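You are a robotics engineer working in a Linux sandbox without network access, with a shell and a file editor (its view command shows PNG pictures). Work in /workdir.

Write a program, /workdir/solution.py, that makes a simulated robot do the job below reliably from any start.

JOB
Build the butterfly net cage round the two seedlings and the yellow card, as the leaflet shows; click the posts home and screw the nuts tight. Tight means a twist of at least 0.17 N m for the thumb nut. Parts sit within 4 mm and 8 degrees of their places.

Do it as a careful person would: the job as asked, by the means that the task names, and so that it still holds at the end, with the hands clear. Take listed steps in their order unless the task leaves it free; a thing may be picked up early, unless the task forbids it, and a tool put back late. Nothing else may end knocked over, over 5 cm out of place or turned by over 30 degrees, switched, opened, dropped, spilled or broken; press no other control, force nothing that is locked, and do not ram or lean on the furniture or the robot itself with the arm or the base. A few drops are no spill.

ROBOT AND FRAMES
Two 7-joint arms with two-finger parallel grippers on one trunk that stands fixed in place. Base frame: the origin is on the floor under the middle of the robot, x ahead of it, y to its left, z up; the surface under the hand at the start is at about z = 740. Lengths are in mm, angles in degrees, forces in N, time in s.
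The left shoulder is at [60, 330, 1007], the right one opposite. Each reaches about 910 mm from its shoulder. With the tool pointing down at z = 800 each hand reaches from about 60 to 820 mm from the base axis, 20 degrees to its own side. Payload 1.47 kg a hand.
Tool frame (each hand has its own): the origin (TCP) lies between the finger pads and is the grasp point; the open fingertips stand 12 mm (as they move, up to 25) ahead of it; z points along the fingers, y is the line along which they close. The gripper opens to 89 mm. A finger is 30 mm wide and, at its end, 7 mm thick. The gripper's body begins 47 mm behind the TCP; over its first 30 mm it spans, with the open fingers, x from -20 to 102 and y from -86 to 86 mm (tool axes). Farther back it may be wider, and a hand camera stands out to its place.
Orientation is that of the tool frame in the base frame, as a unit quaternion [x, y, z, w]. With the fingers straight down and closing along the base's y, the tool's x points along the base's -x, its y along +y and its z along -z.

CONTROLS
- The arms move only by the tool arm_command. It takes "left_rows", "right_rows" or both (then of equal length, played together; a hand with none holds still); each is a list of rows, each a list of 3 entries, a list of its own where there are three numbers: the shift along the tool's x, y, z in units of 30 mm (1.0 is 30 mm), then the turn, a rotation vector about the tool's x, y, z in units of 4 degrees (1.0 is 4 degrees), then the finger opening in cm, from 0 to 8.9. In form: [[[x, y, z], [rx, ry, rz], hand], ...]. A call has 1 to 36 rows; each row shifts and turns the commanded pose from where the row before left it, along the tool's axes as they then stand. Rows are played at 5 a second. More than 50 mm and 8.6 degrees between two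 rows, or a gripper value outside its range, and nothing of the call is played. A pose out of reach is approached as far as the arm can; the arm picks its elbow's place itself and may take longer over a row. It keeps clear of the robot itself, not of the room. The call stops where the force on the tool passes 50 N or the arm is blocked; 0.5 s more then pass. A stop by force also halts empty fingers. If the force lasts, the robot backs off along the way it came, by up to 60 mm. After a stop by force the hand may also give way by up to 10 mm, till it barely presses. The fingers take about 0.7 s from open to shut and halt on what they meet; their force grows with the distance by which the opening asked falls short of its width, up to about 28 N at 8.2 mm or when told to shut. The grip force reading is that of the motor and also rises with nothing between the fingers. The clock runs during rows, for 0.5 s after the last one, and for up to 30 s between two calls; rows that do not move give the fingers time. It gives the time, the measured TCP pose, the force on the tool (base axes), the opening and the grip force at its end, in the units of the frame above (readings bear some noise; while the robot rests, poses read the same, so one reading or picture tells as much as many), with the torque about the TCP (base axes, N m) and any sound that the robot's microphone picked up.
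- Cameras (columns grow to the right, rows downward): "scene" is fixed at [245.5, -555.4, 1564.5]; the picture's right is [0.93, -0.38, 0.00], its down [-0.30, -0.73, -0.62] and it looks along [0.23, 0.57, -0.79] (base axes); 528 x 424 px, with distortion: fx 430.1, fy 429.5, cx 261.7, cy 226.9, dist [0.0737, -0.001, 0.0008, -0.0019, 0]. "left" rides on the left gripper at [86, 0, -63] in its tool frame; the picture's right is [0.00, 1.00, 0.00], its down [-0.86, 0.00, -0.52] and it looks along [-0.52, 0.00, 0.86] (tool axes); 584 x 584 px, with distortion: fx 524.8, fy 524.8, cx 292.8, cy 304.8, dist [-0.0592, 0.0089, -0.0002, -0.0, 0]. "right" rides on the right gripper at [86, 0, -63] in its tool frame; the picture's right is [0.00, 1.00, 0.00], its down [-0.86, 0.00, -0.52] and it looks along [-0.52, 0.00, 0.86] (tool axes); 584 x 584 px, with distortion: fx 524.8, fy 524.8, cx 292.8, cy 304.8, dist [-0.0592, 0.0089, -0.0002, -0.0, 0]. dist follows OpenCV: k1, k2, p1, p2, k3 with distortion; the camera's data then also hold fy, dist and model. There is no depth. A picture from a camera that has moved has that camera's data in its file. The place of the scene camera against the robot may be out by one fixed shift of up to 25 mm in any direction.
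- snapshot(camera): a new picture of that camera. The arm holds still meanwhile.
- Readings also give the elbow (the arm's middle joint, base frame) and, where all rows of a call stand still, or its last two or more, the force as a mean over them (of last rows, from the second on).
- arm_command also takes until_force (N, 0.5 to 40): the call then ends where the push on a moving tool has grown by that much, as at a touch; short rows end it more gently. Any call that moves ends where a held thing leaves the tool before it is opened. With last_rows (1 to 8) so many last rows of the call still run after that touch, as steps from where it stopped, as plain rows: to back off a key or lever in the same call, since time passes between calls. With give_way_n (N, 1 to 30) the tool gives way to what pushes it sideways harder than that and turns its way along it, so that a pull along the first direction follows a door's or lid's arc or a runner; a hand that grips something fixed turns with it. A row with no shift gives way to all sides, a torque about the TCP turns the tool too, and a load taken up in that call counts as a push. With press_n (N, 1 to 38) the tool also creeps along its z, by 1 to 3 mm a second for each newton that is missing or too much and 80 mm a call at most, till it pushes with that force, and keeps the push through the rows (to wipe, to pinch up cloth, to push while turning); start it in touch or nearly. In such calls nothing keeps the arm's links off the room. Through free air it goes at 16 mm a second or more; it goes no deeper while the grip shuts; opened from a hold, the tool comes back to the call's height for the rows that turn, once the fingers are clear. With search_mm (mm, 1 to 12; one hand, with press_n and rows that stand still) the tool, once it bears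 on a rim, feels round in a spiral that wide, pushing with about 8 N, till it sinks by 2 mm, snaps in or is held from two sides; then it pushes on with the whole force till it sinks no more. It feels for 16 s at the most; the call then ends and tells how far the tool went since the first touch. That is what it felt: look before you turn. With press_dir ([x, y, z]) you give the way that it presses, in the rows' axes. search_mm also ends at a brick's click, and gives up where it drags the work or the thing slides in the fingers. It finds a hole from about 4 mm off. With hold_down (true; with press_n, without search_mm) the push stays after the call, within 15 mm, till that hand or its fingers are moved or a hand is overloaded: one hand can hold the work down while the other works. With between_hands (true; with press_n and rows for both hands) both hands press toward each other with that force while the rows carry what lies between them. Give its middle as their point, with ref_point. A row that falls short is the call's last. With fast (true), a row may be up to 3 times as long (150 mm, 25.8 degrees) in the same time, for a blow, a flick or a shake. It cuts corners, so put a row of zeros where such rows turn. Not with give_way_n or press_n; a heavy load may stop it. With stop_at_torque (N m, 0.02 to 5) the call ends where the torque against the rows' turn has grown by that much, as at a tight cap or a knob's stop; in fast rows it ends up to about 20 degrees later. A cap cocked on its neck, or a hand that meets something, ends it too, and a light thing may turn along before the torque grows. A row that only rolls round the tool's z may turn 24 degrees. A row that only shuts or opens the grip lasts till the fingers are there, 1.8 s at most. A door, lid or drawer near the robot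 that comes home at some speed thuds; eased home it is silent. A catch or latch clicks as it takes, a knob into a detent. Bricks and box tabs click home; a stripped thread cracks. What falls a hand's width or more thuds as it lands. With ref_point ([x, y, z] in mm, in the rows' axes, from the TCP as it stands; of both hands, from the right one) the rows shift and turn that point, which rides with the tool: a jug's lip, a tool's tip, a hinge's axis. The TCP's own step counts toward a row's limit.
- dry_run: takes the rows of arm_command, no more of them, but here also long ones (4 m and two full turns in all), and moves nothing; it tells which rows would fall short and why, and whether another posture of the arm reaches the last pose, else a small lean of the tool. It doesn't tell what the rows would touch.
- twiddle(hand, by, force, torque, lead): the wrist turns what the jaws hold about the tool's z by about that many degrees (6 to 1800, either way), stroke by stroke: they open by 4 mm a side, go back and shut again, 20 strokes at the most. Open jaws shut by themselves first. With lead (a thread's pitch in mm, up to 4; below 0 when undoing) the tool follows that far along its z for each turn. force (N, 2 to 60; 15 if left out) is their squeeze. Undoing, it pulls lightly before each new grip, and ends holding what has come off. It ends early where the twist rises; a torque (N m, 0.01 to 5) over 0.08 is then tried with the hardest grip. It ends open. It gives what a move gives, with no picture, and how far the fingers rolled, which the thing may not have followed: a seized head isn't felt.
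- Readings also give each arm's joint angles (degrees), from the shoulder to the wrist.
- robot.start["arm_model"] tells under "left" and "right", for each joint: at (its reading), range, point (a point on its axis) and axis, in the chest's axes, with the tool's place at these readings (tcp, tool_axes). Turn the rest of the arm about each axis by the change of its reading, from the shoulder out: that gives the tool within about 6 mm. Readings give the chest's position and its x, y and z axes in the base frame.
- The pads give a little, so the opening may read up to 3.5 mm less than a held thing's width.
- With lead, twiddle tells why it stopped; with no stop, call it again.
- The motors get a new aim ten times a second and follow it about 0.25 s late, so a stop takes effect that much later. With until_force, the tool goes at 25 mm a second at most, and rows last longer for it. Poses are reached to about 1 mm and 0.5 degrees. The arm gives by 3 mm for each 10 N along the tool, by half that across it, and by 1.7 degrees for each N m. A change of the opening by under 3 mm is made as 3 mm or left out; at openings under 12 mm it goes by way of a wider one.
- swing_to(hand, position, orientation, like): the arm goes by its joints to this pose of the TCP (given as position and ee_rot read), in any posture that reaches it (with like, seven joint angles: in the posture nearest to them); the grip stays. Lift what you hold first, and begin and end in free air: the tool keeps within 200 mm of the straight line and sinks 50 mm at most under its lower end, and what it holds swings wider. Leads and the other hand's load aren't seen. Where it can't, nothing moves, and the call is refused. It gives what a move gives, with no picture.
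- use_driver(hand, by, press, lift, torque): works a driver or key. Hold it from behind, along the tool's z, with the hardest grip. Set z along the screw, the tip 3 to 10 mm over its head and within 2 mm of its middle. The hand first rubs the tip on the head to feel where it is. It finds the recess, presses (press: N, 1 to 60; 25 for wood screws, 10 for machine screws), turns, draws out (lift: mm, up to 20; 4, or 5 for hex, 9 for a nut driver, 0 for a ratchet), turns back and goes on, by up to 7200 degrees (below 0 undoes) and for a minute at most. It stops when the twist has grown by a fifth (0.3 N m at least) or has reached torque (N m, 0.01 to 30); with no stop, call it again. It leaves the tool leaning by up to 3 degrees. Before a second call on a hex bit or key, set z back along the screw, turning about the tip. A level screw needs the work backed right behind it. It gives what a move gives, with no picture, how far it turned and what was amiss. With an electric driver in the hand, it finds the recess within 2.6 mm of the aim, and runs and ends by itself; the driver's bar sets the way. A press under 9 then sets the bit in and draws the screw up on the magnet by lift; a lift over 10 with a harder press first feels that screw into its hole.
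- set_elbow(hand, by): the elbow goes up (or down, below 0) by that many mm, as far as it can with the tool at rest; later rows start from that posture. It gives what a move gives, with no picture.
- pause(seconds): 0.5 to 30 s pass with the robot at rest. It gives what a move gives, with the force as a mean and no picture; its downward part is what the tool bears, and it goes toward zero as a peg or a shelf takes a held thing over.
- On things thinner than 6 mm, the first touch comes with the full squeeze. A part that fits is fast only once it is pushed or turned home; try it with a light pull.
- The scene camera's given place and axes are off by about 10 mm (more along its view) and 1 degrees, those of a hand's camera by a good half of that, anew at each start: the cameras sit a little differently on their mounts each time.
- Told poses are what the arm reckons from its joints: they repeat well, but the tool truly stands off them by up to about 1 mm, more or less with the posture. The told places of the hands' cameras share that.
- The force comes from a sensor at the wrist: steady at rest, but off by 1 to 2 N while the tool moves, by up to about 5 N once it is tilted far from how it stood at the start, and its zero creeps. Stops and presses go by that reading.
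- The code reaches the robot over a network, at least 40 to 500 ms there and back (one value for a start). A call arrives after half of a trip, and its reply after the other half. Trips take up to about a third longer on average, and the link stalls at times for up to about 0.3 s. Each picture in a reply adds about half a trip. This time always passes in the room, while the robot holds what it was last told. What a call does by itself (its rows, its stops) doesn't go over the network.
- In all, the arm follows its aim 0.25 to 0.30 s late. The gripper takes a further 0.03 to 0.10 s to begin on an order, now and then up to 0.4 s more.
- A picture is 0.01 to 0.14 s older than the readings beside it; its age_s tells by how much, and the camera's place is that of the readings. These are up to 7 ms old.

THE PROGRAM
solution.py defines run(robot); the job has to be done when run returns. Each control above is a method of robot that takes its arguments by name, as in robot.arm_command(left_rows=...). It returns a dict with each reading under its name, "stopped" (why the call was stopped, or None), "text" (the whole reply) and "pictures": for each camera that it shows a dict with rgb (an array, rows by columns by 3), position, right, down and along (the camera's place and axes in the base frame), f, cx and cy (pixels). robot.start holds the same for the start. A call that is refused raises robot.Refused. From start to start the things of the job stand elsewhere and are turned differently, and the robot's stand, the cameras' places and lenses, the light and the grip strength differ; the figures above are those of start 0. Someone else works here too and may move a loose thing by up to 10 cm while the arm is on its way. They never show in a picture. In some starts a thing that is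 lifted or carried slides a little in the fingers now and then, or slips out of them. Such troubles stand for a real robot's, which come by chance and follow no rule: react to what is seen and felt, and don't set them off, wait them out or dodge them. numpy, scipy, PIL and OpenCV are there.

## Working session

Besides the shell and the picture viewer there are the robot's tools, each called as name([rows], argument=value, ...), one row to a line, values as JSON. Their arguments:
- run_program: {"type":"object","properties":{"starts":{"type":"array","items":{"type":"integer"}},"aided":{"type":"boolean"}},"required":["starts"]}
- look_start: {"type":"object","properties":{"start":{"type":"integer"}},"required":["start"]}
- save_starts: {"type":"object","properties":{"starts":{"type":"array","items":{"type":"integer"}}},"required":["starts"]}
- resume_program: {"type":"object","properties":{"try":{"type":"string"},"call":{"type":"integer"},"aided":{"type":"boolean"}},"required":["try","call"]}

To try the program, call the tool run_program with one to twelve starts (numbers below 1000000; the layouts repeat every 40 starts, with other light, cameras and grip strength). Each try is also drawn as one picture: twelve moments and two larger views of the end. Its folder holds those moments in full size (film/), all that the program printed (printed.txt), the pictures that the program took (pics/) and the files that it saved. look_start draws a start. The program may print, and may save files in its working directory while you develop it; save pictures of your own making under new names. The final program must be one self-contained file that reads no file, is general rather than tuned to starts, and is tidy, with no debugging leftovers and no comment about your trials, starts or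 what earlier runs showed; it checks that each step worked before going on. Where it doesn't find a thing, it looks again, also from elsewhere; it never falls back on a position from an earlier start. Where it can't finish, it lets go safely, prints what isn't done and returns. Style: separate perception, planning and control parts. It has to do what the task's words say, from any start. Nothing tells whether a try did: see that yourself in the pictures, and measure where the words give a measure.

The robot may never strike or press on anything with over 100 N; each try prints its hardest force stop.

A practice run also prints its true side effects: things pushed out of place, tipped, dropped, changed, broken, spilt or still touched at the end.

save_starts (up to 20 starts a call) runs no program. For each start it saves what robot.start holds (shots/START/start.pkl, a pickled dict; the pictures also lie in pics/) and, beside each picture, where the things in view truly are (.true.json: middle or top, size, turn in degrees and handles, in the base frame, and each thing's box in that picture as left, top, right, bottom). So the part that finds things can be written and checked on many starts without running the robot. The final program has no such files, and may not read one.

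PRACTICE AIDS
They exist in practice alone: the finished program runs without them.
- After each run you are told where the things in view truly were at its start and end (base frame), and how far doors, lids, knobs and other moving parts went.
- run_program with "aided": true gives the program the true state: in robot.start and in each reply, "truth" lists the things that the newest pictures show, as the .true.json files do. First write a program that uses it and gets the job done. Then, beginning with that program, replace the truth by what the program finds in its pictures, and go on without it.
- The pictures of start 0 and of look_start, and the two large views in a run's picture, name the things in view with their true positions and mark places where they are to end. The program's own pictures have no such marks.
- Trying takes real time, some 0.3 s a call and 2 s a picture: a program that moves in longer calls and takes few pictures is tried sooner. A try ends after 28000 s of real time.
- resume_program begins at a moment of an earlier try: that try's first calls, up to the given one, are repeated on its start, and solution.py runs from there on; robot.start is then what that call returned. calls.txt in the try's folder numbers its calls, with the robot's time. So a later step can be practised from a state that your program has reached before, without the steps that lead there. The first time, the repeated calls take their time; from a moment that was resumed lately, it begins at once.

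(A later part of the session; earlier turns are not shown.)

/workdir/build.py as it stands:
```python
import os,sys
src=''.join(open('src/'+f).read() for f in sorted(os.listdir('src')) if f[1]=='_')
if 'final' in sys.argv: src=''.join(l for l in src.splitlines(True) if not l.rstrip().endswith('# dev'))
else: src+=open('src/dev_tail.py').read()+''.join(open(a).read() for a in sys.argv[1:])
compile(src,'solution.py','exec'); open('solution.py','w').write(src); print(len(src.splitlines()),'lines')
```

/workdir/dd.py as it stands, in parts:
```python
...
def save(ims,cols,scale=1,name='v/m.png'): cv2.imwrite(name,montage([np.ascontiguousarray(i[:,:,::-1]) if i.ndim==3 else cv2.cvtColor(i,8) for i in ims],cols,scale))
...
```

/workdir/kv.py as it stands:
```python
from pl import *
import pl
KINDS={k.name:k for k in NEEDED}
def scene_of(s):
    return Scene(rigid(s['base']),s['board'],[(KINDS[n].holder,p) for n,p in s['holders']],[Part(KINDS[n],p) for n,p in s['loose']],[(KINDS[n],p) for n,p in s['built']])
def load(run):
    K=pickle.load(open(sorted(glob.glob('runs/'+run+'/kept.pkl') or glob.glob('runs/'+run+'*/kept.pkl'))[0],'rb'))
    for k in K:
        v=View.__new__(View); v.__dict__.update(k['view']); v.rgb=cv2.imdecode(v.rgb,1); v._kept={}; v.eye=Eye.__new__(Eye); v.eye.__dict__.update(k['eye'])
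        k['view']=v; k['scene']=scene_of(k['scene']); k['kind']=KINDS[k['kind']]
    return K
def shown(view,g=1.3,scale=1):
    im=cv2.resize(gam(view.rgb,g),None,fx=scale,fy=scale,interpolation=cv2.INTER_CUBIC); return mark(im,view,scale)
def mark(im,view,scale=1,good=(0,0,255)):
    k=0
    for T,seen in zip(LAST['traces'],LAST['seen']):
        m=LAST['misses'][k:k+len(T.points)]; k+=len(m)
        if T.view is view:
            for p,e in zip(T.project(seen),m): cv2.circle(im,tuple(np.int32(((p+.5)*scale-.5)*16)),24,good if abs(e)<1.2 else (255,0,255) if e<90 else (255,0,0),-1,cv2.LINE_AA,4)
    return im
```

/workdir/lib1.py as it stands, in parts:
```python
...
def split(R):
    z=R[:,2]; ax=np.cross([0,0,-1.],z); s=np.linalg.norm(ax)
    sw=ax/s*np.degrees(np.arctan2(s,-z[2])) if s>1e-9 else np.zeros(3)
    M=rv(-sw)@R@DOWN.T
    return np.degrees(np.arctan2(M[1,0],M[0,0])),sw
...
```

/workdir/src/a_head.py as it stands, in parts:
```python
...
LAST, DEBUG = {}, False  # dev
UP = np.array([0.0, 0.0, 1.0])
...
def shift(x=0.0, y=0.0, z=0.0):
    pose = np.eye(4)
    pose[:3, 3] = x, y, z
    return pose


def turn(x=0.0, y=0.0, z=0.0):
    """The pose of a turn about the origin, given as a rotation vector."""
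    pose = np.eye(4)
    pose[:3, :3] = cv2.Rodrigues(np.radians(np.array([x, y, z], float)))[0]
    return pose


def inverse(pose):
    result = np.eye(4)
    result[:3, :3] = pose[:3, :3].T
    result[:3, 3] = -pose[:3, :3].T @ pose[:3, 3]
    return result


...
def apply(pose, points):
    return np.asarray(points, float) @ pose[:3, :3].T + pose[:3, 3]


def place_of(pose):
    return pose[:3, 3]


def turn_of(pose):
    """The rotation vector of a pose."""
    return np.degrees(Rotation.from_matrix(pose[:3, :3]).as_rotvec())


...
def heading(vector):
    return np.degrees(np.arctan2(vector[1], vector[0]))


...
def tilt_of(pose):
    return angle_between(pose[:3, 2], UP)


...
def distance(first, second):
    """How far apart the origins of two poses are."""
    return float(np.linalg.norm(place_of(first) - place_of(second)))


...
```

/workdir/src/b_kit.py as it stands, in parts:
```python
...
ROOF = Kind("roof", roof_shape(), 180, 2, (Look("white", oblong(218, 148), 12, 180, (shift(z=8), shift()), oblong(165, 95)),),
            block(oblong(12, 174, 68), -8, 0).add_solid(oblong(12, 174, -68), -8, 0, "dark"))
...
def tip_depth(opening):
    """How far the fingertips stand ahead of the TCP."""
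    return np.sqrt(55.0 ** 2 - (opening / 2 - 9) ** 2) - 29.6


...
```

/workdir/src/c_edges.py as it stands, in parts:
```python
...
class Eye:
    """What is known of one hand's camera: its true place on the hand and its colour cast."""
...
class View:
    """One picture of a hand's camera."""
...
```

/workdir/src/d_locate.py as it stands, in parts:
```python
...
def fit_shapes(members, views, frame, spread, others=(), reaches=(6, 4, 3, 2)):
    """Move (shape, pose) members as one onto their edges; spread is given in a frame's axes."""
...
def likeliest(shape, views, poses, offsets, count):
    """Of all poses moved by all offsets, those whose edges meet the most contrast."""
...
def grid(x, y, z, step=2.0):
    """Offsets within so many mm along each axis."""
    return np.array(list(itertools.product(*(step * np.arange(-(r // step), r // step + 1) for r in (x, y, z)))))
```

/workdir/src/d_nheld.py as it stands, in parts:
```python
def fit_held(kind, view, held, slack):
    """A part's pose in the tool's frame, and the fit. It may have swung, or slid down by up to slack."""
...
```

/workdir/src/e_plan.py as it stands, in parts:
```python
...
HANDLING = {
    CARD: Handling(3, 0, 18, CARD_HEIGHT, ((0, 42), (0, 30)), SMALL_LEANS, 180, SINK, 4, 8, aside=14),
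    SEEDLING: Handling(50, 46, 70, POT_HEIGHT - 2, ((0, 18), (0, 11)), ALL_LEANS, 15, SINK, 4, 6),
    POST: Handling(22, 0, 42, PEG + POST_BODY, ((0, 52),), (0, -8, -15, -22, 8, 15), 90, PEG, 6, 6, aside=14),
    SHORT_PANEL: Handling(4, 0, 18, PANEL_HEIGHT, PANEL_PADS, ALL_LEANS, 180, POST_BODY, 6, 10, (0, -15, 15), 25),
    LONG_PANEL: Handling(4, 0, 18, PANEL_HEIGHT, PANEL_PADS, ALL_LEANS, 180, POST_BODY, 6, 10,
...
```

View /workdir/v/m.png

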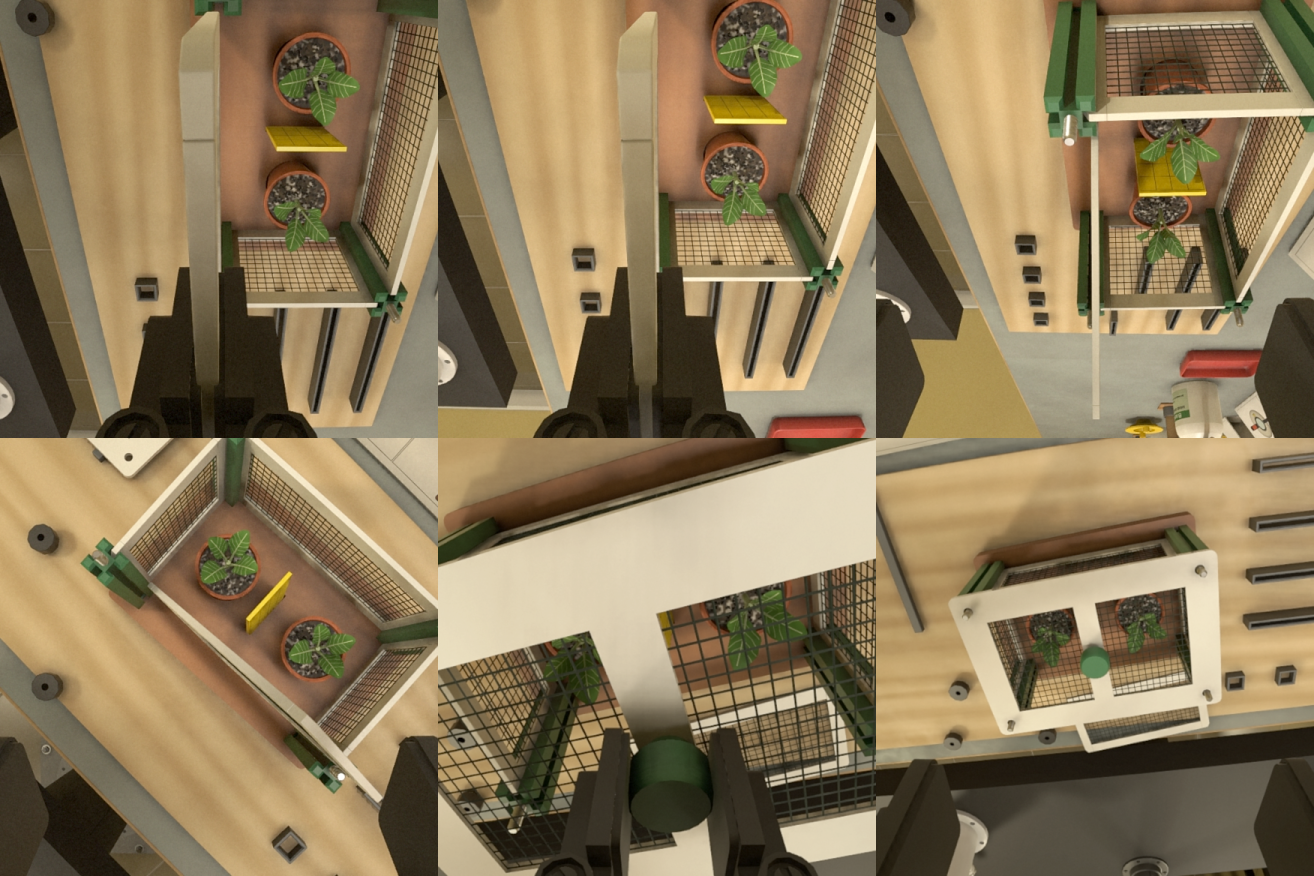

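```bash
cd /workdir && cat src/c_edges.py; ls runs/*/kept.pkl | wc -l; cat pl.py
```

```text
# ======================================================================================
# Perception
# ======================================================================================

BASE_COLOUR = np.array([0.80, 0.66, 0.68])      # colours are scaled so that bare board is white
TINTS = {                                       # mixes of red, green and blue that bring out edges
    "dark": lambda r, g, b: -0.33 * r - 0.55 * g - 0.12 * b,
    "light": lambda r, g, b: 0.33 * r + 0.55 * g + 0.12 * b,
    "bright": lambda r, g, b: np.maximum(g, b),
    "green": lambda r, g, b: -0.9 * r + 0.15 * g,
    "clay": lambda r, g, b: r - 1.2 * g,
    "white": lambda r, g, b: -0.45 * r + 0.2 * g + 0.7 * b,
    "yellow": lambda r, g, b: -0.45 * r + 1.2 * g - 0.55 * b,
}
MARKS = {                                       # how far a colour is that of a kind of thing, 0 to 1
    "wood": lambda r, g, b: ramp(g / r, 1.15, 0.65),
    "board": lambda r, g, b: ramp(abs(g / r - 1.02), 0.13, 0.08) * ramp(b / g, 1.27, 1.17) * ramp(g, 0.45, 0.6),
    "yellow": lambda r, g, b: ramp(b / g, 0.92, 0.7) * ramp(g / r, 0.85, 0.95) * ramp(g, 0.5, 0.7),
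    "clay": lambda r, g, b: ramp(g / r, 0.82, 0.68),
    "green": lambda r, g, b: ramp(g / r, 1.3, 1.65),
    "white": lambda r, g, b: ramp(b, 1.2, 1.55),
    "grey": lambda r, g, b: ramp(g, 0.6, 0.4) * ramp(b / g, 0.95, 1.1),
}
EDGE_SLOPE = 0.012                              # the weakest change of tint per pixel at an edge
AIM_ERROR = 0.06                                # how far views from different postures disagree


def ramp(values, nought, one):
    return np.clip((values - nought) / (one - nought), 0, 1)


class Eye:
    """What is known of one hand's camera: its true place on the hand and its colour cast."""

    def __init__(self, picture, tool):
        self.told_mount = inverse(tool) @ told_camera(picture)
        self.mount = self.told_mount
        self.white = np.array([190.0, 150.0, 96.0])


def told_camera(picture):
    pose = shift(*picture["position"])
    axes = np.column_stack([picture["right"], picture["down"], picture["along"]])
    pose[:3, :3] = Rotation.from_matrix(axes).as_matrix()
    return pose


class View:
    """One picture of a hand's camera."""

    def __init__(self, picture, eye, position, opening):
        self.eye, self.opening = eye, opening
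        self.rgb = np.asarray(picture["rgb"], np.uint8)
        self.tool = told_camera(picture) @ inverse(eye.told_mount)
        self.tool[:3, 3] = position
        self.focal = np.array([picture["f"], picture.get("fy", picture["f"])])
        self.centre = np.array([picture["cx"], picture["cy"]])
        self.lens = np.array(picture.get("dist", np.zeros(5)), float)
        self.size = np.array(self.rgb.shape[1::-1])
        self._kept = {}

    @property
    def camera(self):
        return self.tool @ self.eye.mount

    def pixels(self, points):
        """Where points in the camera's frame lie in the picture (far off, if out of sight)."""
        depth = np.maximum(points[..., 2], 1e-3)
        x, y = np.clip(points[..., 0] / depth, -1.2, 1.2), np.clip(points[..., 1] / depth, -1.2, 1.2)
        k1, k2, p1, p2, k3 = self.lens
        square = x * x + y * y
        scale = 1 + square * (k1 + square * (k2 + square * k3))
        bent = np.stack([x * scale + 2 * p1 * x * y + p2 * (square + 2 * x * x),
                         y * scale + 2 * p2 * x * y + p1 * (square + 2 * y * y)], -1)
        return bent * self.focal + self.centre

    def project(self, points):
        return self.pixels(apply(inverse(self.camera), points))

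    def shows(self, pixels, border=4):
        return np.all((pixels >= border) & (pixels <= self.size - 1 - border), -1)

    def _keep(self, key, make):
        key = (key, *self.eye.white)
        if key not in self._kept:
            self._kept[key] = make()
        return self._kept[key]

    def colours(self):
        return self.rgb.astype(np.float32) / self.eye.white.astype(np.float32)

    def tinted(self, tint):
        return self._keep(TINTS[tint], lambda: TINTS[tint](*cv2.split(self.colours())))

    def marked(self, mark):
        return self._keep(MARKS[mark], lambda: MARKS[mark](*cv2.split(cv2.GaussianBlur(self.colours(), (3, 3), 0.6) + 0.01)))

    def unhidden(self):
        """1 where the picture shows the room, 0 where it shows the fingers."""
        mask = np.ones(self.rgb.shape[:2], np.float32)
        for solid in hand_shape(round(self.opening)).solids:
            if solid.tint:
                hull = cv2.convexHull(np.int32(self.pixels(apply(inverse(self.eye.mount), solid.corners))))
                cv2.fillConvexPoly(mask, hull, 0)
        return cv2.erode(mask, np.ones((9, 9)))


def sample(image, pixels, outside=0.0):
    """The image's values at an array of pixel positions."""
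    flat = np.asarray(pixels, np.float32).reshape(-1, 2)
    padded = np.zeros((-(-len(flat) // 1024) * 1024 or 1024, 2), np.float32)
    padded[:len(flat)] = flat
    values = cv2.remap(image, padded.reshape(-1, 1024, 2), None, cv2.INTER_LINEAR, borderValue=outside)
    return values.reshape(-1, *image.shape[2:])[:len(flat)].reshape(pixels.shape[:-1] + image.shape[2:])


def crosses(solid, points, eye, grow, behind):
    """Which sight lines from the eye to the points (or on behind them) meet a solid."""
    planes = solid.planes
    at_point = points @ planes[:, :3].T + planes[:, 3] - grow
    change = planes[:, :3] @ eye + planes[:, 3] - grow - at_point
    meet = -at_point / np.where(np.abs(change) < 1e-9, 1e-9, change)
    enter = np.where(change <= -1e-9, meet, -np.inf).max(1)
    leave = np.where(change > -1e-9, meet, np.inf).min(1)
    return np.maximum(enter, -2.0 if behind else 0.0) < np.minimum(leave, 1.0)


def showing_edges(view, shape, seen_at, others):
    """Indices of a shape's edge points that a view shows; poses are in the camera's frame."""
    eye = place_of(inverse(seen_at))
    points = shape.edges[:, 0]
    facing = np.einsum("nkj,nj->nk", shape.edges[:, 3:], eye - points) > 0
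    index = np.flatnonzero((facing[:, 0] != facing[:, 1]) & view.shows(view.pixels(apply(seen_at, points))))
    for number, solid in enumerate(shape.solids):
        if solid.tint:
            owners = shape.owners[index]
            hidden = crosses(solid, points[index], eye, -0.2, False)
            blends = crosses(solid, points[index], eye, 0.5, True) & (shape.tints[index] == solid.tint)
            index = index[~((hidden | blends) & (owners != number) & (owners >= 0) | hidden & (owners < 0))]
    for other, other_at in others:
        other_eye = place_of(inverse(other_at))
        local = apply(inverse(other_at) @ seen_at, points)
        local += 3 * unit(other_eye - local)
        if crosses(other.box, local[index], other_eye, 1.0, False).any():
            for solid in other.solids:
                if solid.tint:
                    index = index[~crosses(solid, local[index], other_eye, 1.0, False)]
    return index


class Trace:
    """The edge points of one shape in one view, and the edges found near them."""

    def __init__(self, view, shape, seen_at, others=()):
        index = showing_edges(view, shape, seen_at, others)
        self.view, self.points, self.tints = view, shape.edges[index, 0], shape.tints[index]
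        self.pixels = self.project(seen_at)
        along, outward = (view.pixels(apply(seen_at, self.points + 0.1 * shape.edges[index, k])) - self.pixels
                          for k in (1, 2))
        self.along = unit(along)
        self.weight = np.linalg.norm(along, axis=1) * apply(seen_at, self.points)[:, 2] / (0.1 * view.focal[0])
        across = self.along[:, ::-1] * [1, -1]
        self.across = across * np.sign(np.sum(across * outward, 1))[:, None]
        self.found = self.strength = None

    def project(self, seen_at):
        return self.view.pixels(apply(seen_at, self.points))

    def tint_at(self, pixels):
        """Each edge point's own tint at pixel positions that are listed point by point."""
        values = np.zeros(pixels.shape[:-1], np.float32)
        for tint in set(self.tints):
            values[self.tints == tint] = sample(self.view.tinted(tint), pixels[self.tints == tint])
        return values

    def contrast(self, pixels, gap):
        """How much contrast the edges meet in all, for each of several sets of pixel positions."""
        gap = gap * self.across[:, None, :]
        return self.weight @ np.tanh((self.tint_at(pixels - gap) - self.tint_at(pixels + gap)) / 0.25)

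    def search(self, reach):
        """Find the edge across each point, within so many pixels."""
        steps = np.arange(-reach - 3, reach + 3.1, 0.5)
        line = self.pixels[:, None, :] + steps[:, None] * self.across[:, None, :]
        profile = np.mean([self.tint_at(line + k * self.along[:, None, :]) for k in (-1, 0, 1)], 0)
        fall = -2 * ndimage.gaussian_filter1d(profile, 1.5, axis=1, order=1, mode="nearest")
        middle, before, after = fall[:, 1:-1], fall[:, :-2], fall[:, 2:]
        peaks = (middle >= before) & (middle > after) & (np.abs(steps[1:-1]) <= reach)
        best = np.argmax(np.where(peaks, middle, 0) * np.exp(-(steps[1:-1] / reach) ** 2), 1)
        peaks, middle, before, after = (v[np.arange(len(best)), best] for v in (peaks, middle, before, after))
        offset = steps[best + 1] + 0.25 * (after - before) / np.maximum(2 * middle - before - after, 1e-9)
        self.found = self.pixels + np.where(peaks, offset, 0)[:, None] * self.across
        self.strength = np.where(peaks, middle, 0)
        return self

    def misses(self, seen_at):
        return np.sum((self.found - self.project(seen_at)) * self.across, 1)


def nudge(values):
    """A small pose from three shifts and three turns."""
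    return shift(*values[:3]) @ turn(*values[3:])


def adjust(pairs, seen_at, spread, start=None, reaches=(4, 3, 2, 2)):
    """Fit unknowns so that shapes lie on the edges in their views.

    pairs lists (view, shape, other shapes); seen_at gives the shapes' poses in their cameras for
    values of the unknowns, which are expected within spread of 0. Returns the values, the traces
    and each edge point's remaining miss in pixels (large where no edge was found).
    """
    spread = np.asarray(spread, float)
    free = np.flatnonzero(spread)
    values = np.zeros(len(spread)) if start is None else np.array(start, float)

    def misses(at):
        return np.concatenate([trace.misses(pose) for trace, pose in zip(traces, seen_at(at))])

    for reach in reaches:
        traces = [Trace(view, shape, pose, others).search(reach)
                  for (view, shape, others), pose in zip(pairs, seen_at(values))]
        trust = np.clip(np.concatenate([trace.strength for trace in traces]) / EDGE_SLOPE - 1, 0, 2) / 2
        trust *= np.concatenate([trace.weight for trace in traces])
        miss = misses(values)
        slopes = np.column_stack([(miss - misses(values + 0.02 * np.eye(len(spread))[k])) / 0.02 for k in free])
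        step = np.zeros(len(free))
        for width in (reach, reach / 2, reach / 4, reach / 4):
            weight = trust / (1 + ((miss - slopes @ step) / width) ** 2) ** 2
            step = np.linalg.solve(slopes.T @ (slopes * weight[:, None]) + np.diag(spread[free] ** -2),
                                   slopes.T @ (weight * miss) - values[free] * spread[free] ** -2)
        values[free] += step
    return values, traces, np.where(trust > 0, misses(values), 99.0)
49
import pickle,glob,sys
src=''.join(open('src/'+f).read() for f in sorted(__import__('os').listdir('src')) if f[1]=='_')
DEBUG=False
exec(compile(src,'built','exec'))
from dd import *
np.set_printoptions(precision=2,suppress=True,linewidth=200)
def views(d):
    eyes={}
    for v in d['views']:
        if v['hand'] not in eyes: eyes[v['hand']]=Eye(v['pic'],v['tool'])
    out=[]
    for v in d['views']:
        w=View(v['pic'],eyes[v['hand']],v['tool'][:3,3],v['opening']); w.tag=v['tag']; w.hand=v['hand']; out.append(w)
    return out
def draw(view,traces,miss=None,scale=2,crop=None,g=1.3):
    im=cv2.resize(gam(view.rgb,g),None,fx=scale,fy=scale,interpolation=cv2.INTER_CUBIC)
    for t in traces:
        m=np.abs(np.sum((t.found-t.pixels)*t.across,1))+99*(t.strength<EDGE_SLOPE)
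        for p,e in zip(t.pixels,m): cv2.circle(im,tuple(np.int32(((p+.5)*scale-.5)*16)),int(16*1.2),(0,255,255) if e<1 else (255,0,255),-1,cv2.LINE_AA,4)
    if crop:
        c=np.clip(np.vstack([t.pixels for t in traces if len(t.pixels)] or [[292,292]]).mean(0),crop,584-crop); x,y=np.int32(c*scale); r=int(crop*scale); im=im[y-r:y+r,x-r:x+r]
    return im
def cviews(r):
    d=data(r); V=views(d); C=pickle.load(open('cals.pkl','rb'))
    for v in V: v.eye.mount,v.eye.white=C[r,v.hand]
    return d,V
def crop(v,p,mm=25,size=300,g=1.6):
    c=v.project(np.array(p,float)); z=apply(inverse(v.camera),p)[2]; s=size/(2*mm*524.8/z)
    M=np.array([[s,0,size/2-s*c[0]],[0,s,size/2-s*c[1]]]); return cv2.warpAffine(gam(v.rgb,g),M,(size,size),flags=cv2.INTER_CUBIC),M
def overlay(f,c,mm,size=330,g=1.4):
    ims=[];k=0;byview={}
    for T,seen in zip(f.traces,f.seen):
        m=f.misses[k:k+len(T.points)]; k+=len(m); v=T.view
        if id(v) not in byview: byview[id(v)]=crop(v,c,mm=mm,size=size,g=g)
        im,M=byview[id(v)]
        for p,e in zip(T.project(seen),m): cv2.circle(im,tuple(np.int32((M@[*p,1])*16)),22,(0,0,255) if abs(e)<1.2 else (255,0,255) if e<90 else (255,0,0),-1,cv2.LINE_AA,4)
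    return [im for im,M in byview.values()]
```

```bash
cd /workdir && cat > t37.py <<'E'
from kv import *
K=load('036_start150')
k=[k for k in K if k['call']==620][0]; view,kind,held=k['view'],k['kind'],k['held']
shape=kind.held_shape; pads = view.tool @ shift(z=tip_depth(view.opening) - 10)
pads = shift(*place_of(pads)) @ turn(z=heading(pads[:3, 1]) - 90)
fit=fit_shapes([(shape,view.tool@held)],[view],pads,[0.7,.3,1,.3,1.5,.3],reaches=(10,6,4,2)); print(fit.share,fit.weakest,LAST['values'][:6])
a=shown(view,1.0,3)[:900,600:1100]
h,f=fit_held(kind,view,held,36); print(f.share,f.weakest)
fit=fit_shapes([(shape,view.tool@h)],[view],pads,[0.7,.3,1,.3,1.5,.3],reaches=(2,)); b=shown(view,1.0,3)[:900,600:1100]
c=cv2.resize(view.rgb,None,fx=3,fy=3,interpolation=cv2.INTER_CUBIC)[:900,600:1100]
print(apply(view.tool@held,[0,0,49.5]))
save([a,b,c],3,1)
E
python3 t37.py
```

```text
0.7140238202972532 0.5725073487369391 [ 0.6   0.04  0.48  0.03 -0.14  0.  ]
0.8073913095383596 0.7176902770648768
[405.77  30.7  977.6 ]
```

View /workdir/v/m.png

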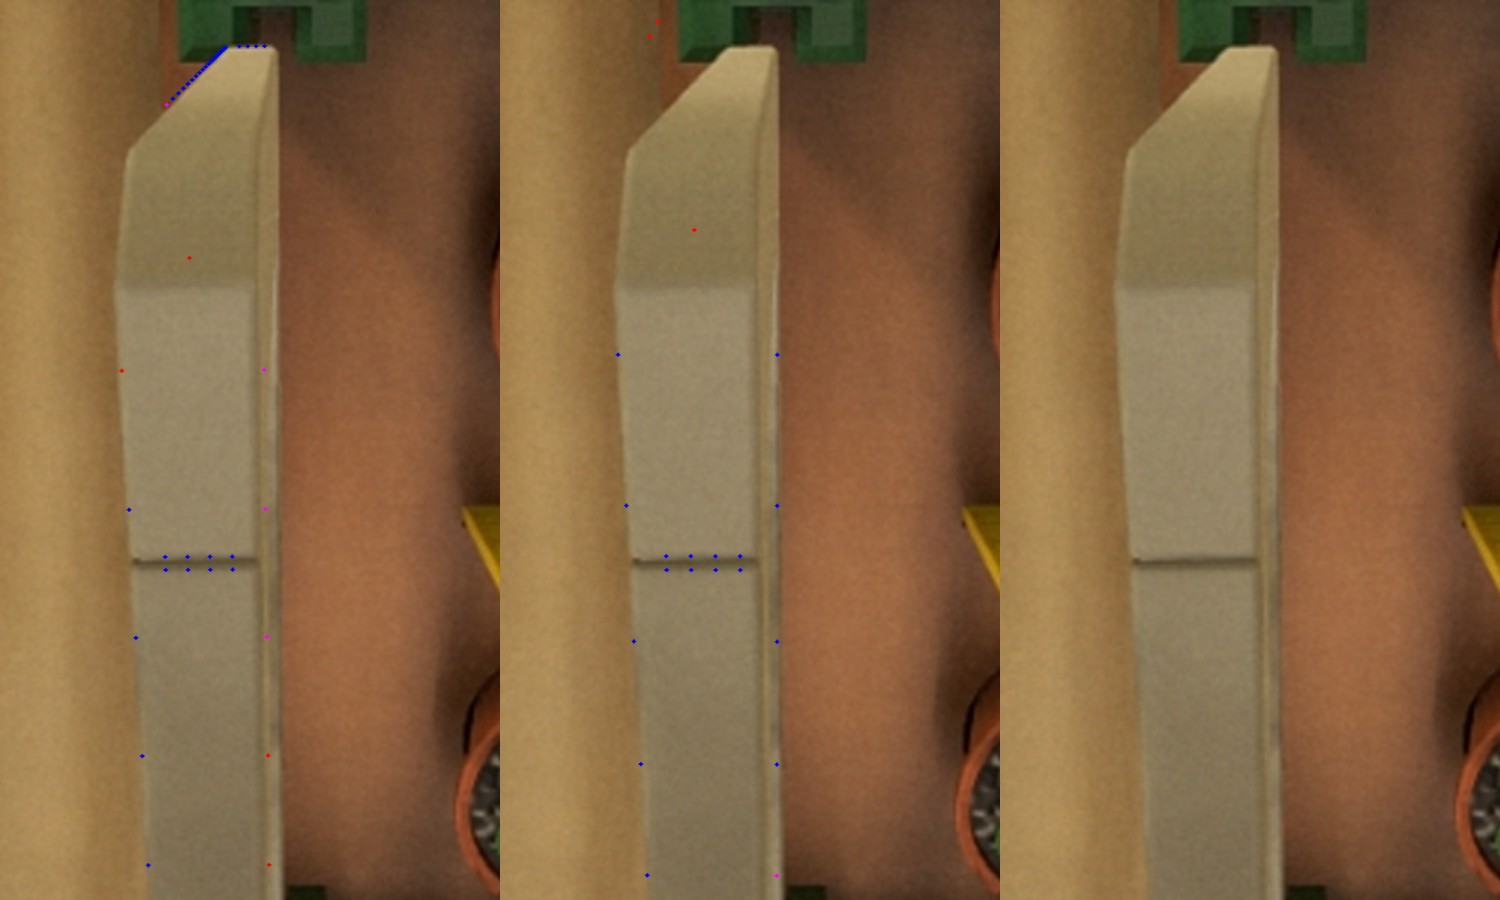

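```bash
cd /workdir && cat > t38.py <<'E'
from kv import *
import os
NAME={'long panel':'long net','short panel':'short net','yellow card':'card','corner post':'post','seedling':'seedl','roof':'roof','thumb nut':'nut'}
MID={'long panel':49.5,'short panel':49.5,'yellow card':39,'corner post':63.5,'seedling':44,'roof':12.5,'thumb nut':7.5}
R=[]
for f in sorted(glob.glob('runs/*/kept.pkl')):
    run=f.split('/')[1]
    try: K=load(run)
    except Exception as e: print(run,'skip',e); continue
    prev=None
    for k in K:
        if k['tag']!='hover' or not k['truth']: continue
        n=k['kind'].name; c=apply(k['view'].tool@k['held'],[0,0,MID[n]])
        T=[t for t in k['truth'] if NAME[n] in t['name']]
        if not T: continue
        t=min(T,key=lambda t:np.linalg.norm(np.array(t['centre'])-c)); e=np.array(t['centre'])-c
        if np.linalg.norm(e)>40: continue
        e=(k['view'].tool@k['held'])[:3,:3].T@e
        R.append(dict(run=run,call=k['call'],kind=n,e=e,tilt=t['tilt'],view={a:b for a,b in k['view'].__dict__.items() if a not in('eye','_kept')},eye=dict(k['view'].eye.__dict__),held=k['held'],centre=np.array(t['centre'])))
pickle.dump(R,open('/tmp/hov.pkl','wb'))
import collections
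print(collections.Counter(r['kind'] for r in R))
for r in R:
    if np.abs(r['e']).max()>2.6 or r['tilt']>1: print(r['run'],r['call'],r['kind'],r['e'].round(1),r['tilt'])
E
python3 t38.py
```

```text
Counter({'corner post': 125, 'thumb nut': 109, 'seedling': 73, 'short panel': 61, 'long panel': 58, 'yellow card': 43, 'roof': 29})
020_start6 381 short panel [-3.7 -0.2 -0. ] 0
020_start6 410 long panel [-3.4 -0.4 -0.2] 0
020_start6 441 long panel [-2.8 -0.7  0.9] 0
020_start6 532 roof [-0.3 -0.2 -6.3] 0
020_start6 546 roof [ 0.4 -0.6 -4.5] 1
020_start6 560 roof [-0.1 -0.5 -3. ] 1
021_start29 154 seedling [-0.1 -0.3 -0.8] 2
021_start6 94 yellow card [ 0.1  0.6 -2.9] 0
021_start6 260 corner post [ 0.1 -0.8 -3.3] 0
023_start0 414 long panel [ 1.4  0.4 -2.8] 2
023_start29 98 yellow card [-1.   0.4 -5.9] 1
023_start29 111 yellow card [-1.1  0.1 -5.8] 1
023_start29 124 yellow card [-0.5  0.3 -4.6] 1
024_start41 145 yellow card [  0.8  -0.2 -18.3] 3
024_start41 153 yellow card [-1.2  0.1 -3.2] 1
024_start51 90 yellow card [ -2.3   6.4 -31.5] 11
024_start51 97 yellow card [ -5.9  22.3 -29.7] 39
024_start89 235 seedling [0.4 0.9 1. ] 4
024_start89 504 short panel [-2.5 -0.6 -2.3] 2
024_start90 94 yellow card [4.  0.5 0.8] 0
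027_start41 87 yellow card [  0.4  -0.4 -29.8] 0
027_start41 118 seedling [ -0.8  -0.5 -10.7] 0
027_start41 143 seedling [ 1.1 -0.5 -4.5] 1
027_start41 179 thumb nut [0.2 0.1 0.3] 2
027_start41 206 corner post [ -0.2  -1.  -14.5] 0
027_start41 236 corner post [ -0.4  -0.3 -28.1] 1
027_start41 270 corner post [ 0.4  1.1 -8.4] 0
027_start41 309 corner post [ -0.3  -0.1 -39.4] 0
027_start41 346 short panel [ -0.9  -0.2 -11.5] 0
027_start41 376 short panel [  0.2   0.3 -24.9] 0
027_start41 409 long panel [ 0.2 -0.1 -9.9] 0
027_start41 444 long panel [ -0.3   0.5 -22.4] 3
027_start41 458 long panel [-0.5 -0.3 -1.5] 3
027_start41 495 long panel [ 0.3  1.  -9.9] 1
027_start41 537 roof [-0.1  0.6 -7.4] 0
027_start90 93 yellow card [ -1.6   0.5 -28.9] 0
027_start90 127 seedling [ 1.4  1.  -8.8] 1
027_start90 191 seedling [-8.4 -0.1 -2.6] 1
027_start90 226 seedling [ 0.4 -1.  -3.5] 0
027_start90 259 corner post [ -0.2   0.4 -27.3] 0
027_start90 295 corner post [ 0.3  0.2 -7.1] 0
027_start90 356 corner post [  0.3  -0.5 -13.5] 0
027_start90 389 short panel [  0.4   0.5 -24.7] 0
027_start90 419 short panel [  1.3  -0.5 -10.8] 0
027_start90 449 long panel [ -0.7  -0.1 -21. ] 0
027_start90 487 long panel [-1.5 -0.  -9.3] 0
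027_start90 521 roof [-0.3 -0.4 -7.6] 0
028_start41 107 yellow card [-0.3  0.1 -1.4] 3
028_start41 261 corner post [ 0.3  0.5 -5.7] 1
028_start42 108 yellow card [  1.5   0.3 -12.1] 0
028_start43 376 short panel [-0.3  0.3 -6.2] 1
028_start43 415 short panel [ 2.   0.3 -3.9] 1
028_start45 485 long panel [-7.9  0.7 -0.1] 1
028_start51 411 short panel [-0.4 -0.  -6.3] 0
028_start90 409 short panel [ -2.5  -0.  -32.5] 2
028_start90 482 long panel [-0.1 -0.1 -4.1] 1
034_start101 143 seedling [1.3 0.3 0.5] 5
034_start102 174 seedling [0.8 0.8 0.5] 2
034_start102 414 short panel [ 0.5 -0.5 -3.4] 1
034_start102 449 long panel [-1.   0.4 -2.7] 2
034_start103 298 corner post [ 0.3 -0.1 -3.8] 0
034_start103 368 short panel [ 2.4  0.4 -4.5] 2
034_start103 444 long panel [ 1.6  0.6 -1.8] 2
034_start105 485 short panel [3.7 0.1 0.7] 4
036_start108 270 thumb nut [0.1 0.1 0.1] 2
036_start132 225 thumb nut [-0.2  0.8  1.3] 90
036_start132 265 thumb nut [-1.7 -0.7  1. ] 90
036_start132 358 thumb nut [-0.  -0.1  0.5] 2
036_start132 597 short panel [-3.2 -0.9 -2.7] 3
036_start132 607 short panel [-3.3 -0.6  0.9] 3
036_start150 319 corner post [-0.5  0.6 -3. ] 0
036_start150 367 corner post [-0.1  1.4 -4.7] 1
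036_start150 406 corner post [-0.8 -0.6 -3.4] 0
036_start150 448 corner post [ 0.6  0.5 -3. ] 0
036_start150 629 long panel [-4.7 -0.2  3.8] 5
```

```bash
cd /workdir && cat > t39.py <<'E'
from kv import *
MID={'long panel':49.5,'short panel':49.5,'yellow card':39,'corner post':63.5,'seedling':44,'roof':12.5,'thumb nut':7.5}
def recs(kinds):
    for r in pickle.load(open('/tmp/hov.pkl','rb')):
        if r['kind'] in kinds and not r['run'].startswith(('020','021','023','024')):
            v=View.__new__(View); v.__dict__.update(r['view']); v._kept={}; v.eye=Eye.__new__(Eye); v.eye.__dict__.update(r['eye']); r['view']=v
            yield r
def err(r,h):
    P=r['view'].tool@h; return P[:3,:3].T@(apply(P,[0,0,MID[r['kind']]])-r['centre']), tilt_of(P)-r['tilt']
def candidates(kind, view, held, slack):
    shape, pads = kind.held_shape or kind.shape, view.tool @ shift(z=tip_depth(view.opening) - 10)
    pads = shift(*place_of(pads)) @ turn(z=heading(pads[:3, 1]) - 90)
    def fitted(pose, slide=3):
        spread = [0.7, 0.3, slide, 0.3, 1.5, 2 if kind is ROOF else 0.3]
        fit = fit_shapes([(shape, pose)], [view], pads, spread, reaches=(10, 6, 4, 2))
        moved = fit.move @ pose @ inverse(view.tool @ held)
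        return dict(h=inverse(view.tool) @ fit.move @ pose,share=fit.share,weak=fit.weakest,m=fit.matched,n=fit.looked_for,turn=np.linalg.norm(turn_of(moved)),d=distance(moved @ pads, pads))
    results = [fitted(view.tool @ held, 1)]
    results += [fitted(shift(z=-slide) @ view.tool @ held) for slide in np.arange(3, slack + 2, 4)]
    swung = [pads @ turn(y=y, z=z) @ inverse(pads) @ view.tool @ held for y in range(-18, 19, 3) for z in (range(-9, 10, 3) if kind is ROOF else [0])]
    slides = (grid(3, 0, slack / 2 + 2, 1.0) - slack / 2 * UP) @ pads[:3, :3].T
    return results + [fitted(pose) for pose in likeliest(shape, [view], swung, slides, 4)]
if __name__=='__main__':
    out=[]
    for r in recs(sys.argv[2:]):
        kind=KINDS[r['kind']]; C=candidates(kind,r['view'],r['held'],HANDLING[kind].depth)
        for c in C: c['e'],c['et']=err(r,c['h'])
        out.append((r['run'],r['call'],r['kind'],r['e'],r['tilt'],C))
    pickle.dump(out,open('/tmp/cand%s.pkl'%sys.argv[1],'wb'))
E
(python3 t39.py 0 "long panel" "short panel" "thumb nut" roof & python3 t39.py 1 "yellow card" "corner post" seedling; wait)
cat > t40.py <<'E'
import pickle,numpy as np
np.set_printoptions(precision=1,suppress=True)
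D=pickle.load(open('/tmp/cand0.pkl','rb'))+pickle.load(open('/tmp/cand1.pkl','rb'))
def sc(c): return (c['share']+c['weak'])/2
def old(C):
    if sc(C[0])>=.8: return C[0]
    return max(C,key=lambda c:sc(c)-.012*c['turn']-.006*c['d']+.04*(c is C[0]))
def new(a,b,t,p=1):
    def f(C):
        if sc(C[0])>=t: return C[0]
        M=max(c['m'] for c in C)
        return max(C,key=lambda c:sc(c)+a*c['m']/M-b*c['turn']**p-.006*c['d']+.04*(c is C[0]))
    return f
def show(name,rule,v=True):
    bad=[]
    for run,call,kind,e,tilt,C in D:
        c=rule(C); x=c['e']
        if kind=='thumb nut' and tilt>45: continue
        if np.hypot(x[0],x[1])>2.2 or abs(x[2])>4 or abs(c['et'])>2.2: bad.append((run,call,kind,x,round(c['et'],1),round(sc(c),2),round(c['m']),'true',e,tilt))
    print(name,len(bad),'of',len(D))
    if v:
        for b in bad: print('   ',*b)
if __name__=='__main__':
  show('old',old)
  for a in (0.2,0.4,0.8):
    for b,p in ((.012,1),(.025,1),(.004,2)): show((a,b,p),new(a,b,.8,p),False)
E
python3 t40.py
```

```text
old 20 of 302
    027_start41 376 short panel [ 0.3 -0.3  4.3] 0.3 0.87 16 true [  0.2   0.3 -24.9] 0
    027_start90 389 short panel [ 0.3 -0.4  8.2] 0.4 0.82 15 true [  0.4   0.5 -24.7] 0
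    028_start42 689 thumb nut [0.1 0.  0.3] 2.9 0.7 24 true [-0.5 -0.  -0.5] 0
    028_start43 616 thumb nut [-0.8  0.2 -1.2] 3.7 0.64 23 true [-0.2 -0.2  1.5] 0
    028_start45 485 long panel [ 8.2 -1.  -0.6] -0.3 0.75 44 true [-7.9  0.7 -0.1] 1
    028_start90 409 short panel [2.3 0.1 9.4] -2.0 0.87 16 true [ -2.5  -0.  -32.5] 2
    034_start101 846 thumb nut [-2.9 -0.3 -2.3] 0.9 0.7 24 true [-0.3  0.2  1.2] 1
    034_start103 368 short panel [ 2.7 -0.5  3.9] 1.8 0.8 27 true [ 2.4  0.4 -4.5] 2
    036_start132 597 short panel [ 3.3  0.8 -1. ] -2.8 0.79 22 true [-3.2 -0.9 -2.7] 3
    036_start132 607 short panel [ 3.3  0.6 -1. ] -2.8 0.8 22 true [-3.3 -0.6  0.9] 3
    036_start150 620 long panel [ 4.9 -0.6 -3.4] 5.3 0.76 24 true [0.3 0.8 0.4] 0
    036_start150 629 long panel [ 4.7  0.3 -3.5] -4.9 0.7 22 true [-4.7 -0.2  3.8] 5
    036_start150 1196 thumb nut [-2.  -1.  -2.2] -0.2 0.67 22 true [-0.   1.   0.4] 1
    027_start41 309 corner post [-0.8  0.2 -5.5] 1.6 0.84 34 true [ -0.3  -0.1 -39.4] 0
    027_start90 191 seedling [5.9 0.1 3.5] 7.8 0.35 17 true [-8.4 -0.1 -2.6] 1
    028_start43 178 seedling [-2.9  0.1 -0.4] 3.1 0.86 32 true [ 1.2 -0.   0.8] 0
    034_start101 143 seedling [-4.5 -0.1 -3.7] -4.6 0.22 8 true [1.3 0.3 0.5] 5
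    034_start105 109 yellow card [ 2.6  0.5 -1.6] 2.7 0.87 26 true [-0.9 -0.5  1.3] 0
    034_start105 149 seedling [-2.6 -0.4  0. ] 2.6 0.74 27 true [0.8 0.5 0.5] 0
    036_start150 191 seedling [-1.  -0.1  0.7] 2.2 0.76 32 true [0.3 0.1 0.1] 0
(0.2, 0.012, 1) 22 of 302
(0.2, 0.025, 1) 19 of 302
(0.2, 0.004, 2) 20 of 302
(0.4, 0.012, 1) 24 of 302
(0.4, 0.025, 1) 20 of 302
(0.4, 0.004, 2) 22 of 302
(0.8, 0.012, 1) 29 of 302
(0.8, 0.025, 1) 22 of 302
(0.8, 0.004, 2) 27 of 302
```

```bash
cd /workdir && cat mkres.py; cat x_drop.py; sed -n 625,640p runs/036_start150/calls.txt | cut -c1-200
```

```text
# python3 mkres.py RUN CALL body.py  -> solution.py that restores the state kept at CALL and runs body(bench, builder, K)
import sys,pickle,glob,base64,os,zlib
run,call,body=sys.argv[1],int(sys.argv[2]),sys.argv[3]
K=pickle.load(open(glob.glob('runs/'+run+'/kept.pkl')[0],'rb'))
k=[k for k in K if k['call']<=call][-1]; print(k['tag'],k['call'],k['kind'])
k=dict(k,view=None,truth=None,tool=k['view']['tool'])
tail='''
import base64,zlib
K=pickle.loads(zlib.decompress(base64.b64decode(%r)))
KINDS={k.name:k for k in NEEDED}
def restore(robot):
    start=dict(robot.start); start['pictures']={s:robot.snapshot(camera=s)['pictures'][s] for s in ('left','right')}
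    class R:
        def __getattr__(self,n): return getattr(robot,n)
    r=R(); r.start=start
    bench=Bench(r); DEV['bench']=bench
    for s,a in bench.arms.items(): a.eye.__dict__.update(K['eyes'][s]); a.order=a.opening
    s=K['scene']
    bench.scene=Scene(rigid(s['base']),s['board'],[(KINDS[n].holder,p) for n,p in s['holders']],[Part(KINDS[n],p) for n,p in s['loose']],
        [(KINDS[n],min(dict(LEAFLET)[KINDS[n]],key=lambda q:distance(p,q))) for n,p in s['built']])
    return bench,Builder(bench)
def run(robot):
    try: body(*restore(robot))
    except Exception:
        note(traceback.format_exc()); print(traceback.format_exc()[-700:])
    pickle.dump(DEV['kept'], open('kept.pkl', 'wb'))
'''%base64.b64encode(zlib.compress(pickle.dumps(k)))
open('/tmp/tail_res.py','w').write(tail)
os.system('python3 build.py /tmp/tail_res.py '+body)
def run(robot):
    bench = Bench(robot); start_dev(bench)
    try:
        bench.survey(); b = Builder(bench); S = bench.scene
        print(S.board.round(), place_of(S.base))
        kind = LONG_PANEL
        move = b.choose(moves(S, b.loose(kind), shift(0, 0, 30), 25)); b.take(move); arm = b.arm
        spot = shift(560, -490, 745)
        goal = min((spot @ turn(z=z) @ turn(x=x) @ inverse(b.held) for z in (0, 180) for x in (-25, 25)), key=lambda p: (not in_reach(arm.side, p), p[1, 3]))
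        bench.go_to(arm, goal); arm.set_fingers(80); b.hold(None)
        bench.travel(arm, shift(z=150) @ goal)
        v = bench.any_look_at(place_of(spot) - [0, 50, 0], 330, arm)
        keep(v, 'flat', S, kind, None, spot)
        print([t for t in bench.link.readings['truth'] if 'long' in t['name']])
    except Exception:
        print(traceback.format_exc()[-700:])
    pickle.dump(DEV['kept'], open('kept.pkl', 'wb'))
625 1026.8 s snapshot
626 1027.4 s dry_run
627 1031.3 s arm_command
628 1032.6 s arm_command
629 1032.9 s snapshot
630 1034.8 s arm_command
631 1038.3 s arm_command
632 1039.7 s arm_command
633 1040.9 s arm_command
634 1042.2 s arm_command
635 1043.5 s arm_command
636 1049.3 s arm_command
637 1066.8 s arm_command
638 1067.7 s arm_command
639 1070.6 s arm_command
640 1072.5 s arm_command
```

```bash
cd /workdir && cat > solution.py <<'E'
import numpy as np
from scipy.spatial.transform import Rotation
def run(robot):
    np.set_printoptions(precision=3,suppress=True)
    r=robot.arm_command(right_rows=[[[0,0,0],[0,0,0],0]]*3)
    R=Rotation.from_quat(r['right_ee_rot']).as_matrix(); d=R.T@[0,0,-1.]
    def show(tag,r): print(tag,r['right_position'][2],r['right_force'],r['right_moment'],r['stopped'])
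    show('start',r)
    for i in range(8):
        r=robot.arm_command(right_rows=[[(d*2/30).tolist(),[0,0,0],0],[[0,0,0],[0,0,0],0]],until_force=6); show(i,r)
    r=robot.arm_command(right_rows=[[[0,0,0],[0,0,0],0]]*5); show('rest',r)
    r=robot.arm_command(right_rows=[[(d*2/30).tolist(),[0,0,0],0]]*6,until_force=1.5); show('soft',r)
    r=robot.arm_command(right_rows=[[(d*4/30).tolist(),[0,0,0],0]]*4+[[[0,0,0],[0,0,0],0]],until_force=6); show('far',r)
E
```

```text
(no output)
```

resume_program(try="036_start150", call=635)

```text
start 150: the program ran to its end; ended at 1060 s after 12 calls; force stops 1, the hardest at 50 N; side effects: cage wall0 is still touched; picture: runs/037_start150/film.png
truly, at the start (base frame, mm): yellow pest card middle [439.0, -335.0, 789.0], turned -90.0 degrees; cauliflower seedling middle [346.0, 217.0, 794.0], turned 159.0 degrees; cauliflower seedling middle [343.0, 355.0, 794.0], turned -174.0 degrees; long net panel middle [579.0, -240.0, 799.0], turned -90.0 degrees; long net panel middle [524.0, -240.0, 799.0], turned -90.0 degrees; short net panel middle [469.0, -205.0, 799.0], turned -90.0 degrees; short net panel middle [414.0, -205.0, 799.0], turned -90.0 degrees; net roof middle [529.0, 305.0, 771.0], turned -90.0 degrees; corner post middle [329.0, -140.0, 814.0], turned -90.0 degrees; corner post middle [329.0, -205.0, 814.0], turned -90.0 degrees; corner post middle [329.0, -270.0, 814.0], turned -90.0 degrees; corner post middle [329.0, -335.0, 814.0], turned -90.0 degrees; thumb nut middle [274.0, 114.0, 757.0], turned 78.0 degrees; thumb nut middle [260.0, 338.0, 751.0], turned -103.0 degrees; thumb nut middle [322.0, 458.0, 757.0], turned -47.0 degrees; thumb nut middle [280.0, 248.0, 757.0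], turned 4.0 degrees
truly, at the end (base frame, mm): yellow pest card middle [465.0, 34.0, 794.0], turned 0.0 degrees; cauliflower seedling middle [467.0, 78.0, 799.0], turned 159.0 degrees; cauliflower seedling middle [465.0, -15.0, 799.0], turned 126.0 degrees; long net panel middle [406.0, 22.0, 908.0], turned -90.0 degrees; long net panel middle [526.0, 31.0, 817.0], turned -90.0 degrees; short net panel middle [465.0, -64.0, 817.0], turned 0.0 degrees; short net panel middle [465.0, 125.0, 817.0], turned 0.0 degrees; net roof middle [529.0, 305.0, 771.0], turned -90.0 degrees; corner post middle [525.0, -65.0, 820.0], turned -90.0 degrees; corner post middle [405.0, -64.0, 820.0], turned -90.0 degrees; corner post middle [406.0, 126.0, 820.0], turned -90.0 degrees; thumb nut middle [274.0, 114.0, 757.0], turned 78.0 degrees; thumb nut middle [363.0, 212.0, 757.0], turned 140.0 degrees; thumb nut middle [322.0, 458.0, 757.0], turned -47.0 degrees; thumb nut middle [280.0, 248.0, 757.0], turned 4.0 degrees; cage base middle [466.0, 31.0, 759.0], turned -90.0 degrees
start 958.4 [0.7, 2.3, 6.9] [-0.44, 0.03, 0.0] None
0 957.1 [0.7, 3.1, 7.0] [-0.44, -0.02, 0.01] None
1 954.7 [0.8, 2.6, 7.1] [-0.34, 0.06, -0.02] None
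2 952.4 [0.7, 2.7, 6.5] [-0.45, 0.08, -0.03] None
3 951.2 [1.2, 3.0, 6.6] [-0.39, 0.09, -0.01] None
4 948.8 [0.7, 3.5, 6.7] [-0.39, 0.08, -0.02] None
5 946.6 [0.9, 4.0, 6.7] [-0.45, 0.04, 0.01] None
6 945.4 [0.5, 4.2, 7.0] [-0.47, 0.03, -0.01] None
7 943.1 [0.6, 4.0, 7.1] [-0.39, 0.01, 0.01] None
rest 942.8 [0.7, 3.6, 7.0] [-0.38, 0.03, 0.01] None
soft 941.2 [0.5, -0.7, -0.1] [0.13, 0.06, -0.02] stopped in row 3 (right hand): the force on the tool changed by as much as was asked; the commanded pose now lies on the row's line, as far along as the tool got
far 936.2 [0.4, -0.6, -0.3] [0.12, 0.03, -0.03] stopped in row 4 (right hand): the force on the tool changed by as much as was asked; the commanded pose now lies on the row's line, as far along as the tool got
```

```bash
cd /workdir && cat > solution.py <<'E'
import numpy as np
from scipy.spatial.transform import Rotation
def run(robot):
    np.set_printoptions(precision=2,suppress=True)
    Z=[[0,0,0],[0,0,0],0]
    S={}
    def cmd(rows,tag=None,**k):
        r=S['r']=robot.arm_command(right_rows=rows,**k)
        if tag: print(tag,np.array(r['right_position'])-S['p'],r['right_force'],r['right_moment'],(r['stopped'] or '')[:60])
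        return r
    r=cmd([Z]*3); R=Rotation.from_quat(r['right_ee_rot']).as_matrix(); S['p']=np.array(r['right_position'])+[0,0,-161]
    def go(x,y,z,step=10,tag=None,**k):
        d=S['p']+[x,y,z]-S['r']['right_position']; n=int(np.linalg.norm(d)/step)+1
        return cmd([[(R.T@d/n/30).tolist(),[0,0,0],0]]*n+[Z],tag,**k)
    def truth(): print('   ',[(t['centre'],t['tilt']) for t in robot.snapshot(camera='right')['truth'] if 'long' in t['name']])
    truth()
    go(0.5,4.5,120); go(0.5,4.5,120,tag='start')
    go(0.5,4.5,90,3,'feel',until_force=2.5); truth()
    go(0.5,4.5,120); go(0.5,4.5,120,tag='start')
    cmd([Z]*8,'press',press_n=2.5,press_dir=[0,0,1]); truth()
    go(0.5,4.5,120); go(0.5,4.5,120,tag='start')
    go(0.5,4.5,90,3,'feel',until_force=2.5)
    r=cmd([Z]*2,'search',press_n=2.5,press_dir=[0,0,1],search_mm=6); print(r['text'][:400]); truth()
E
```

```text
(no output)
```

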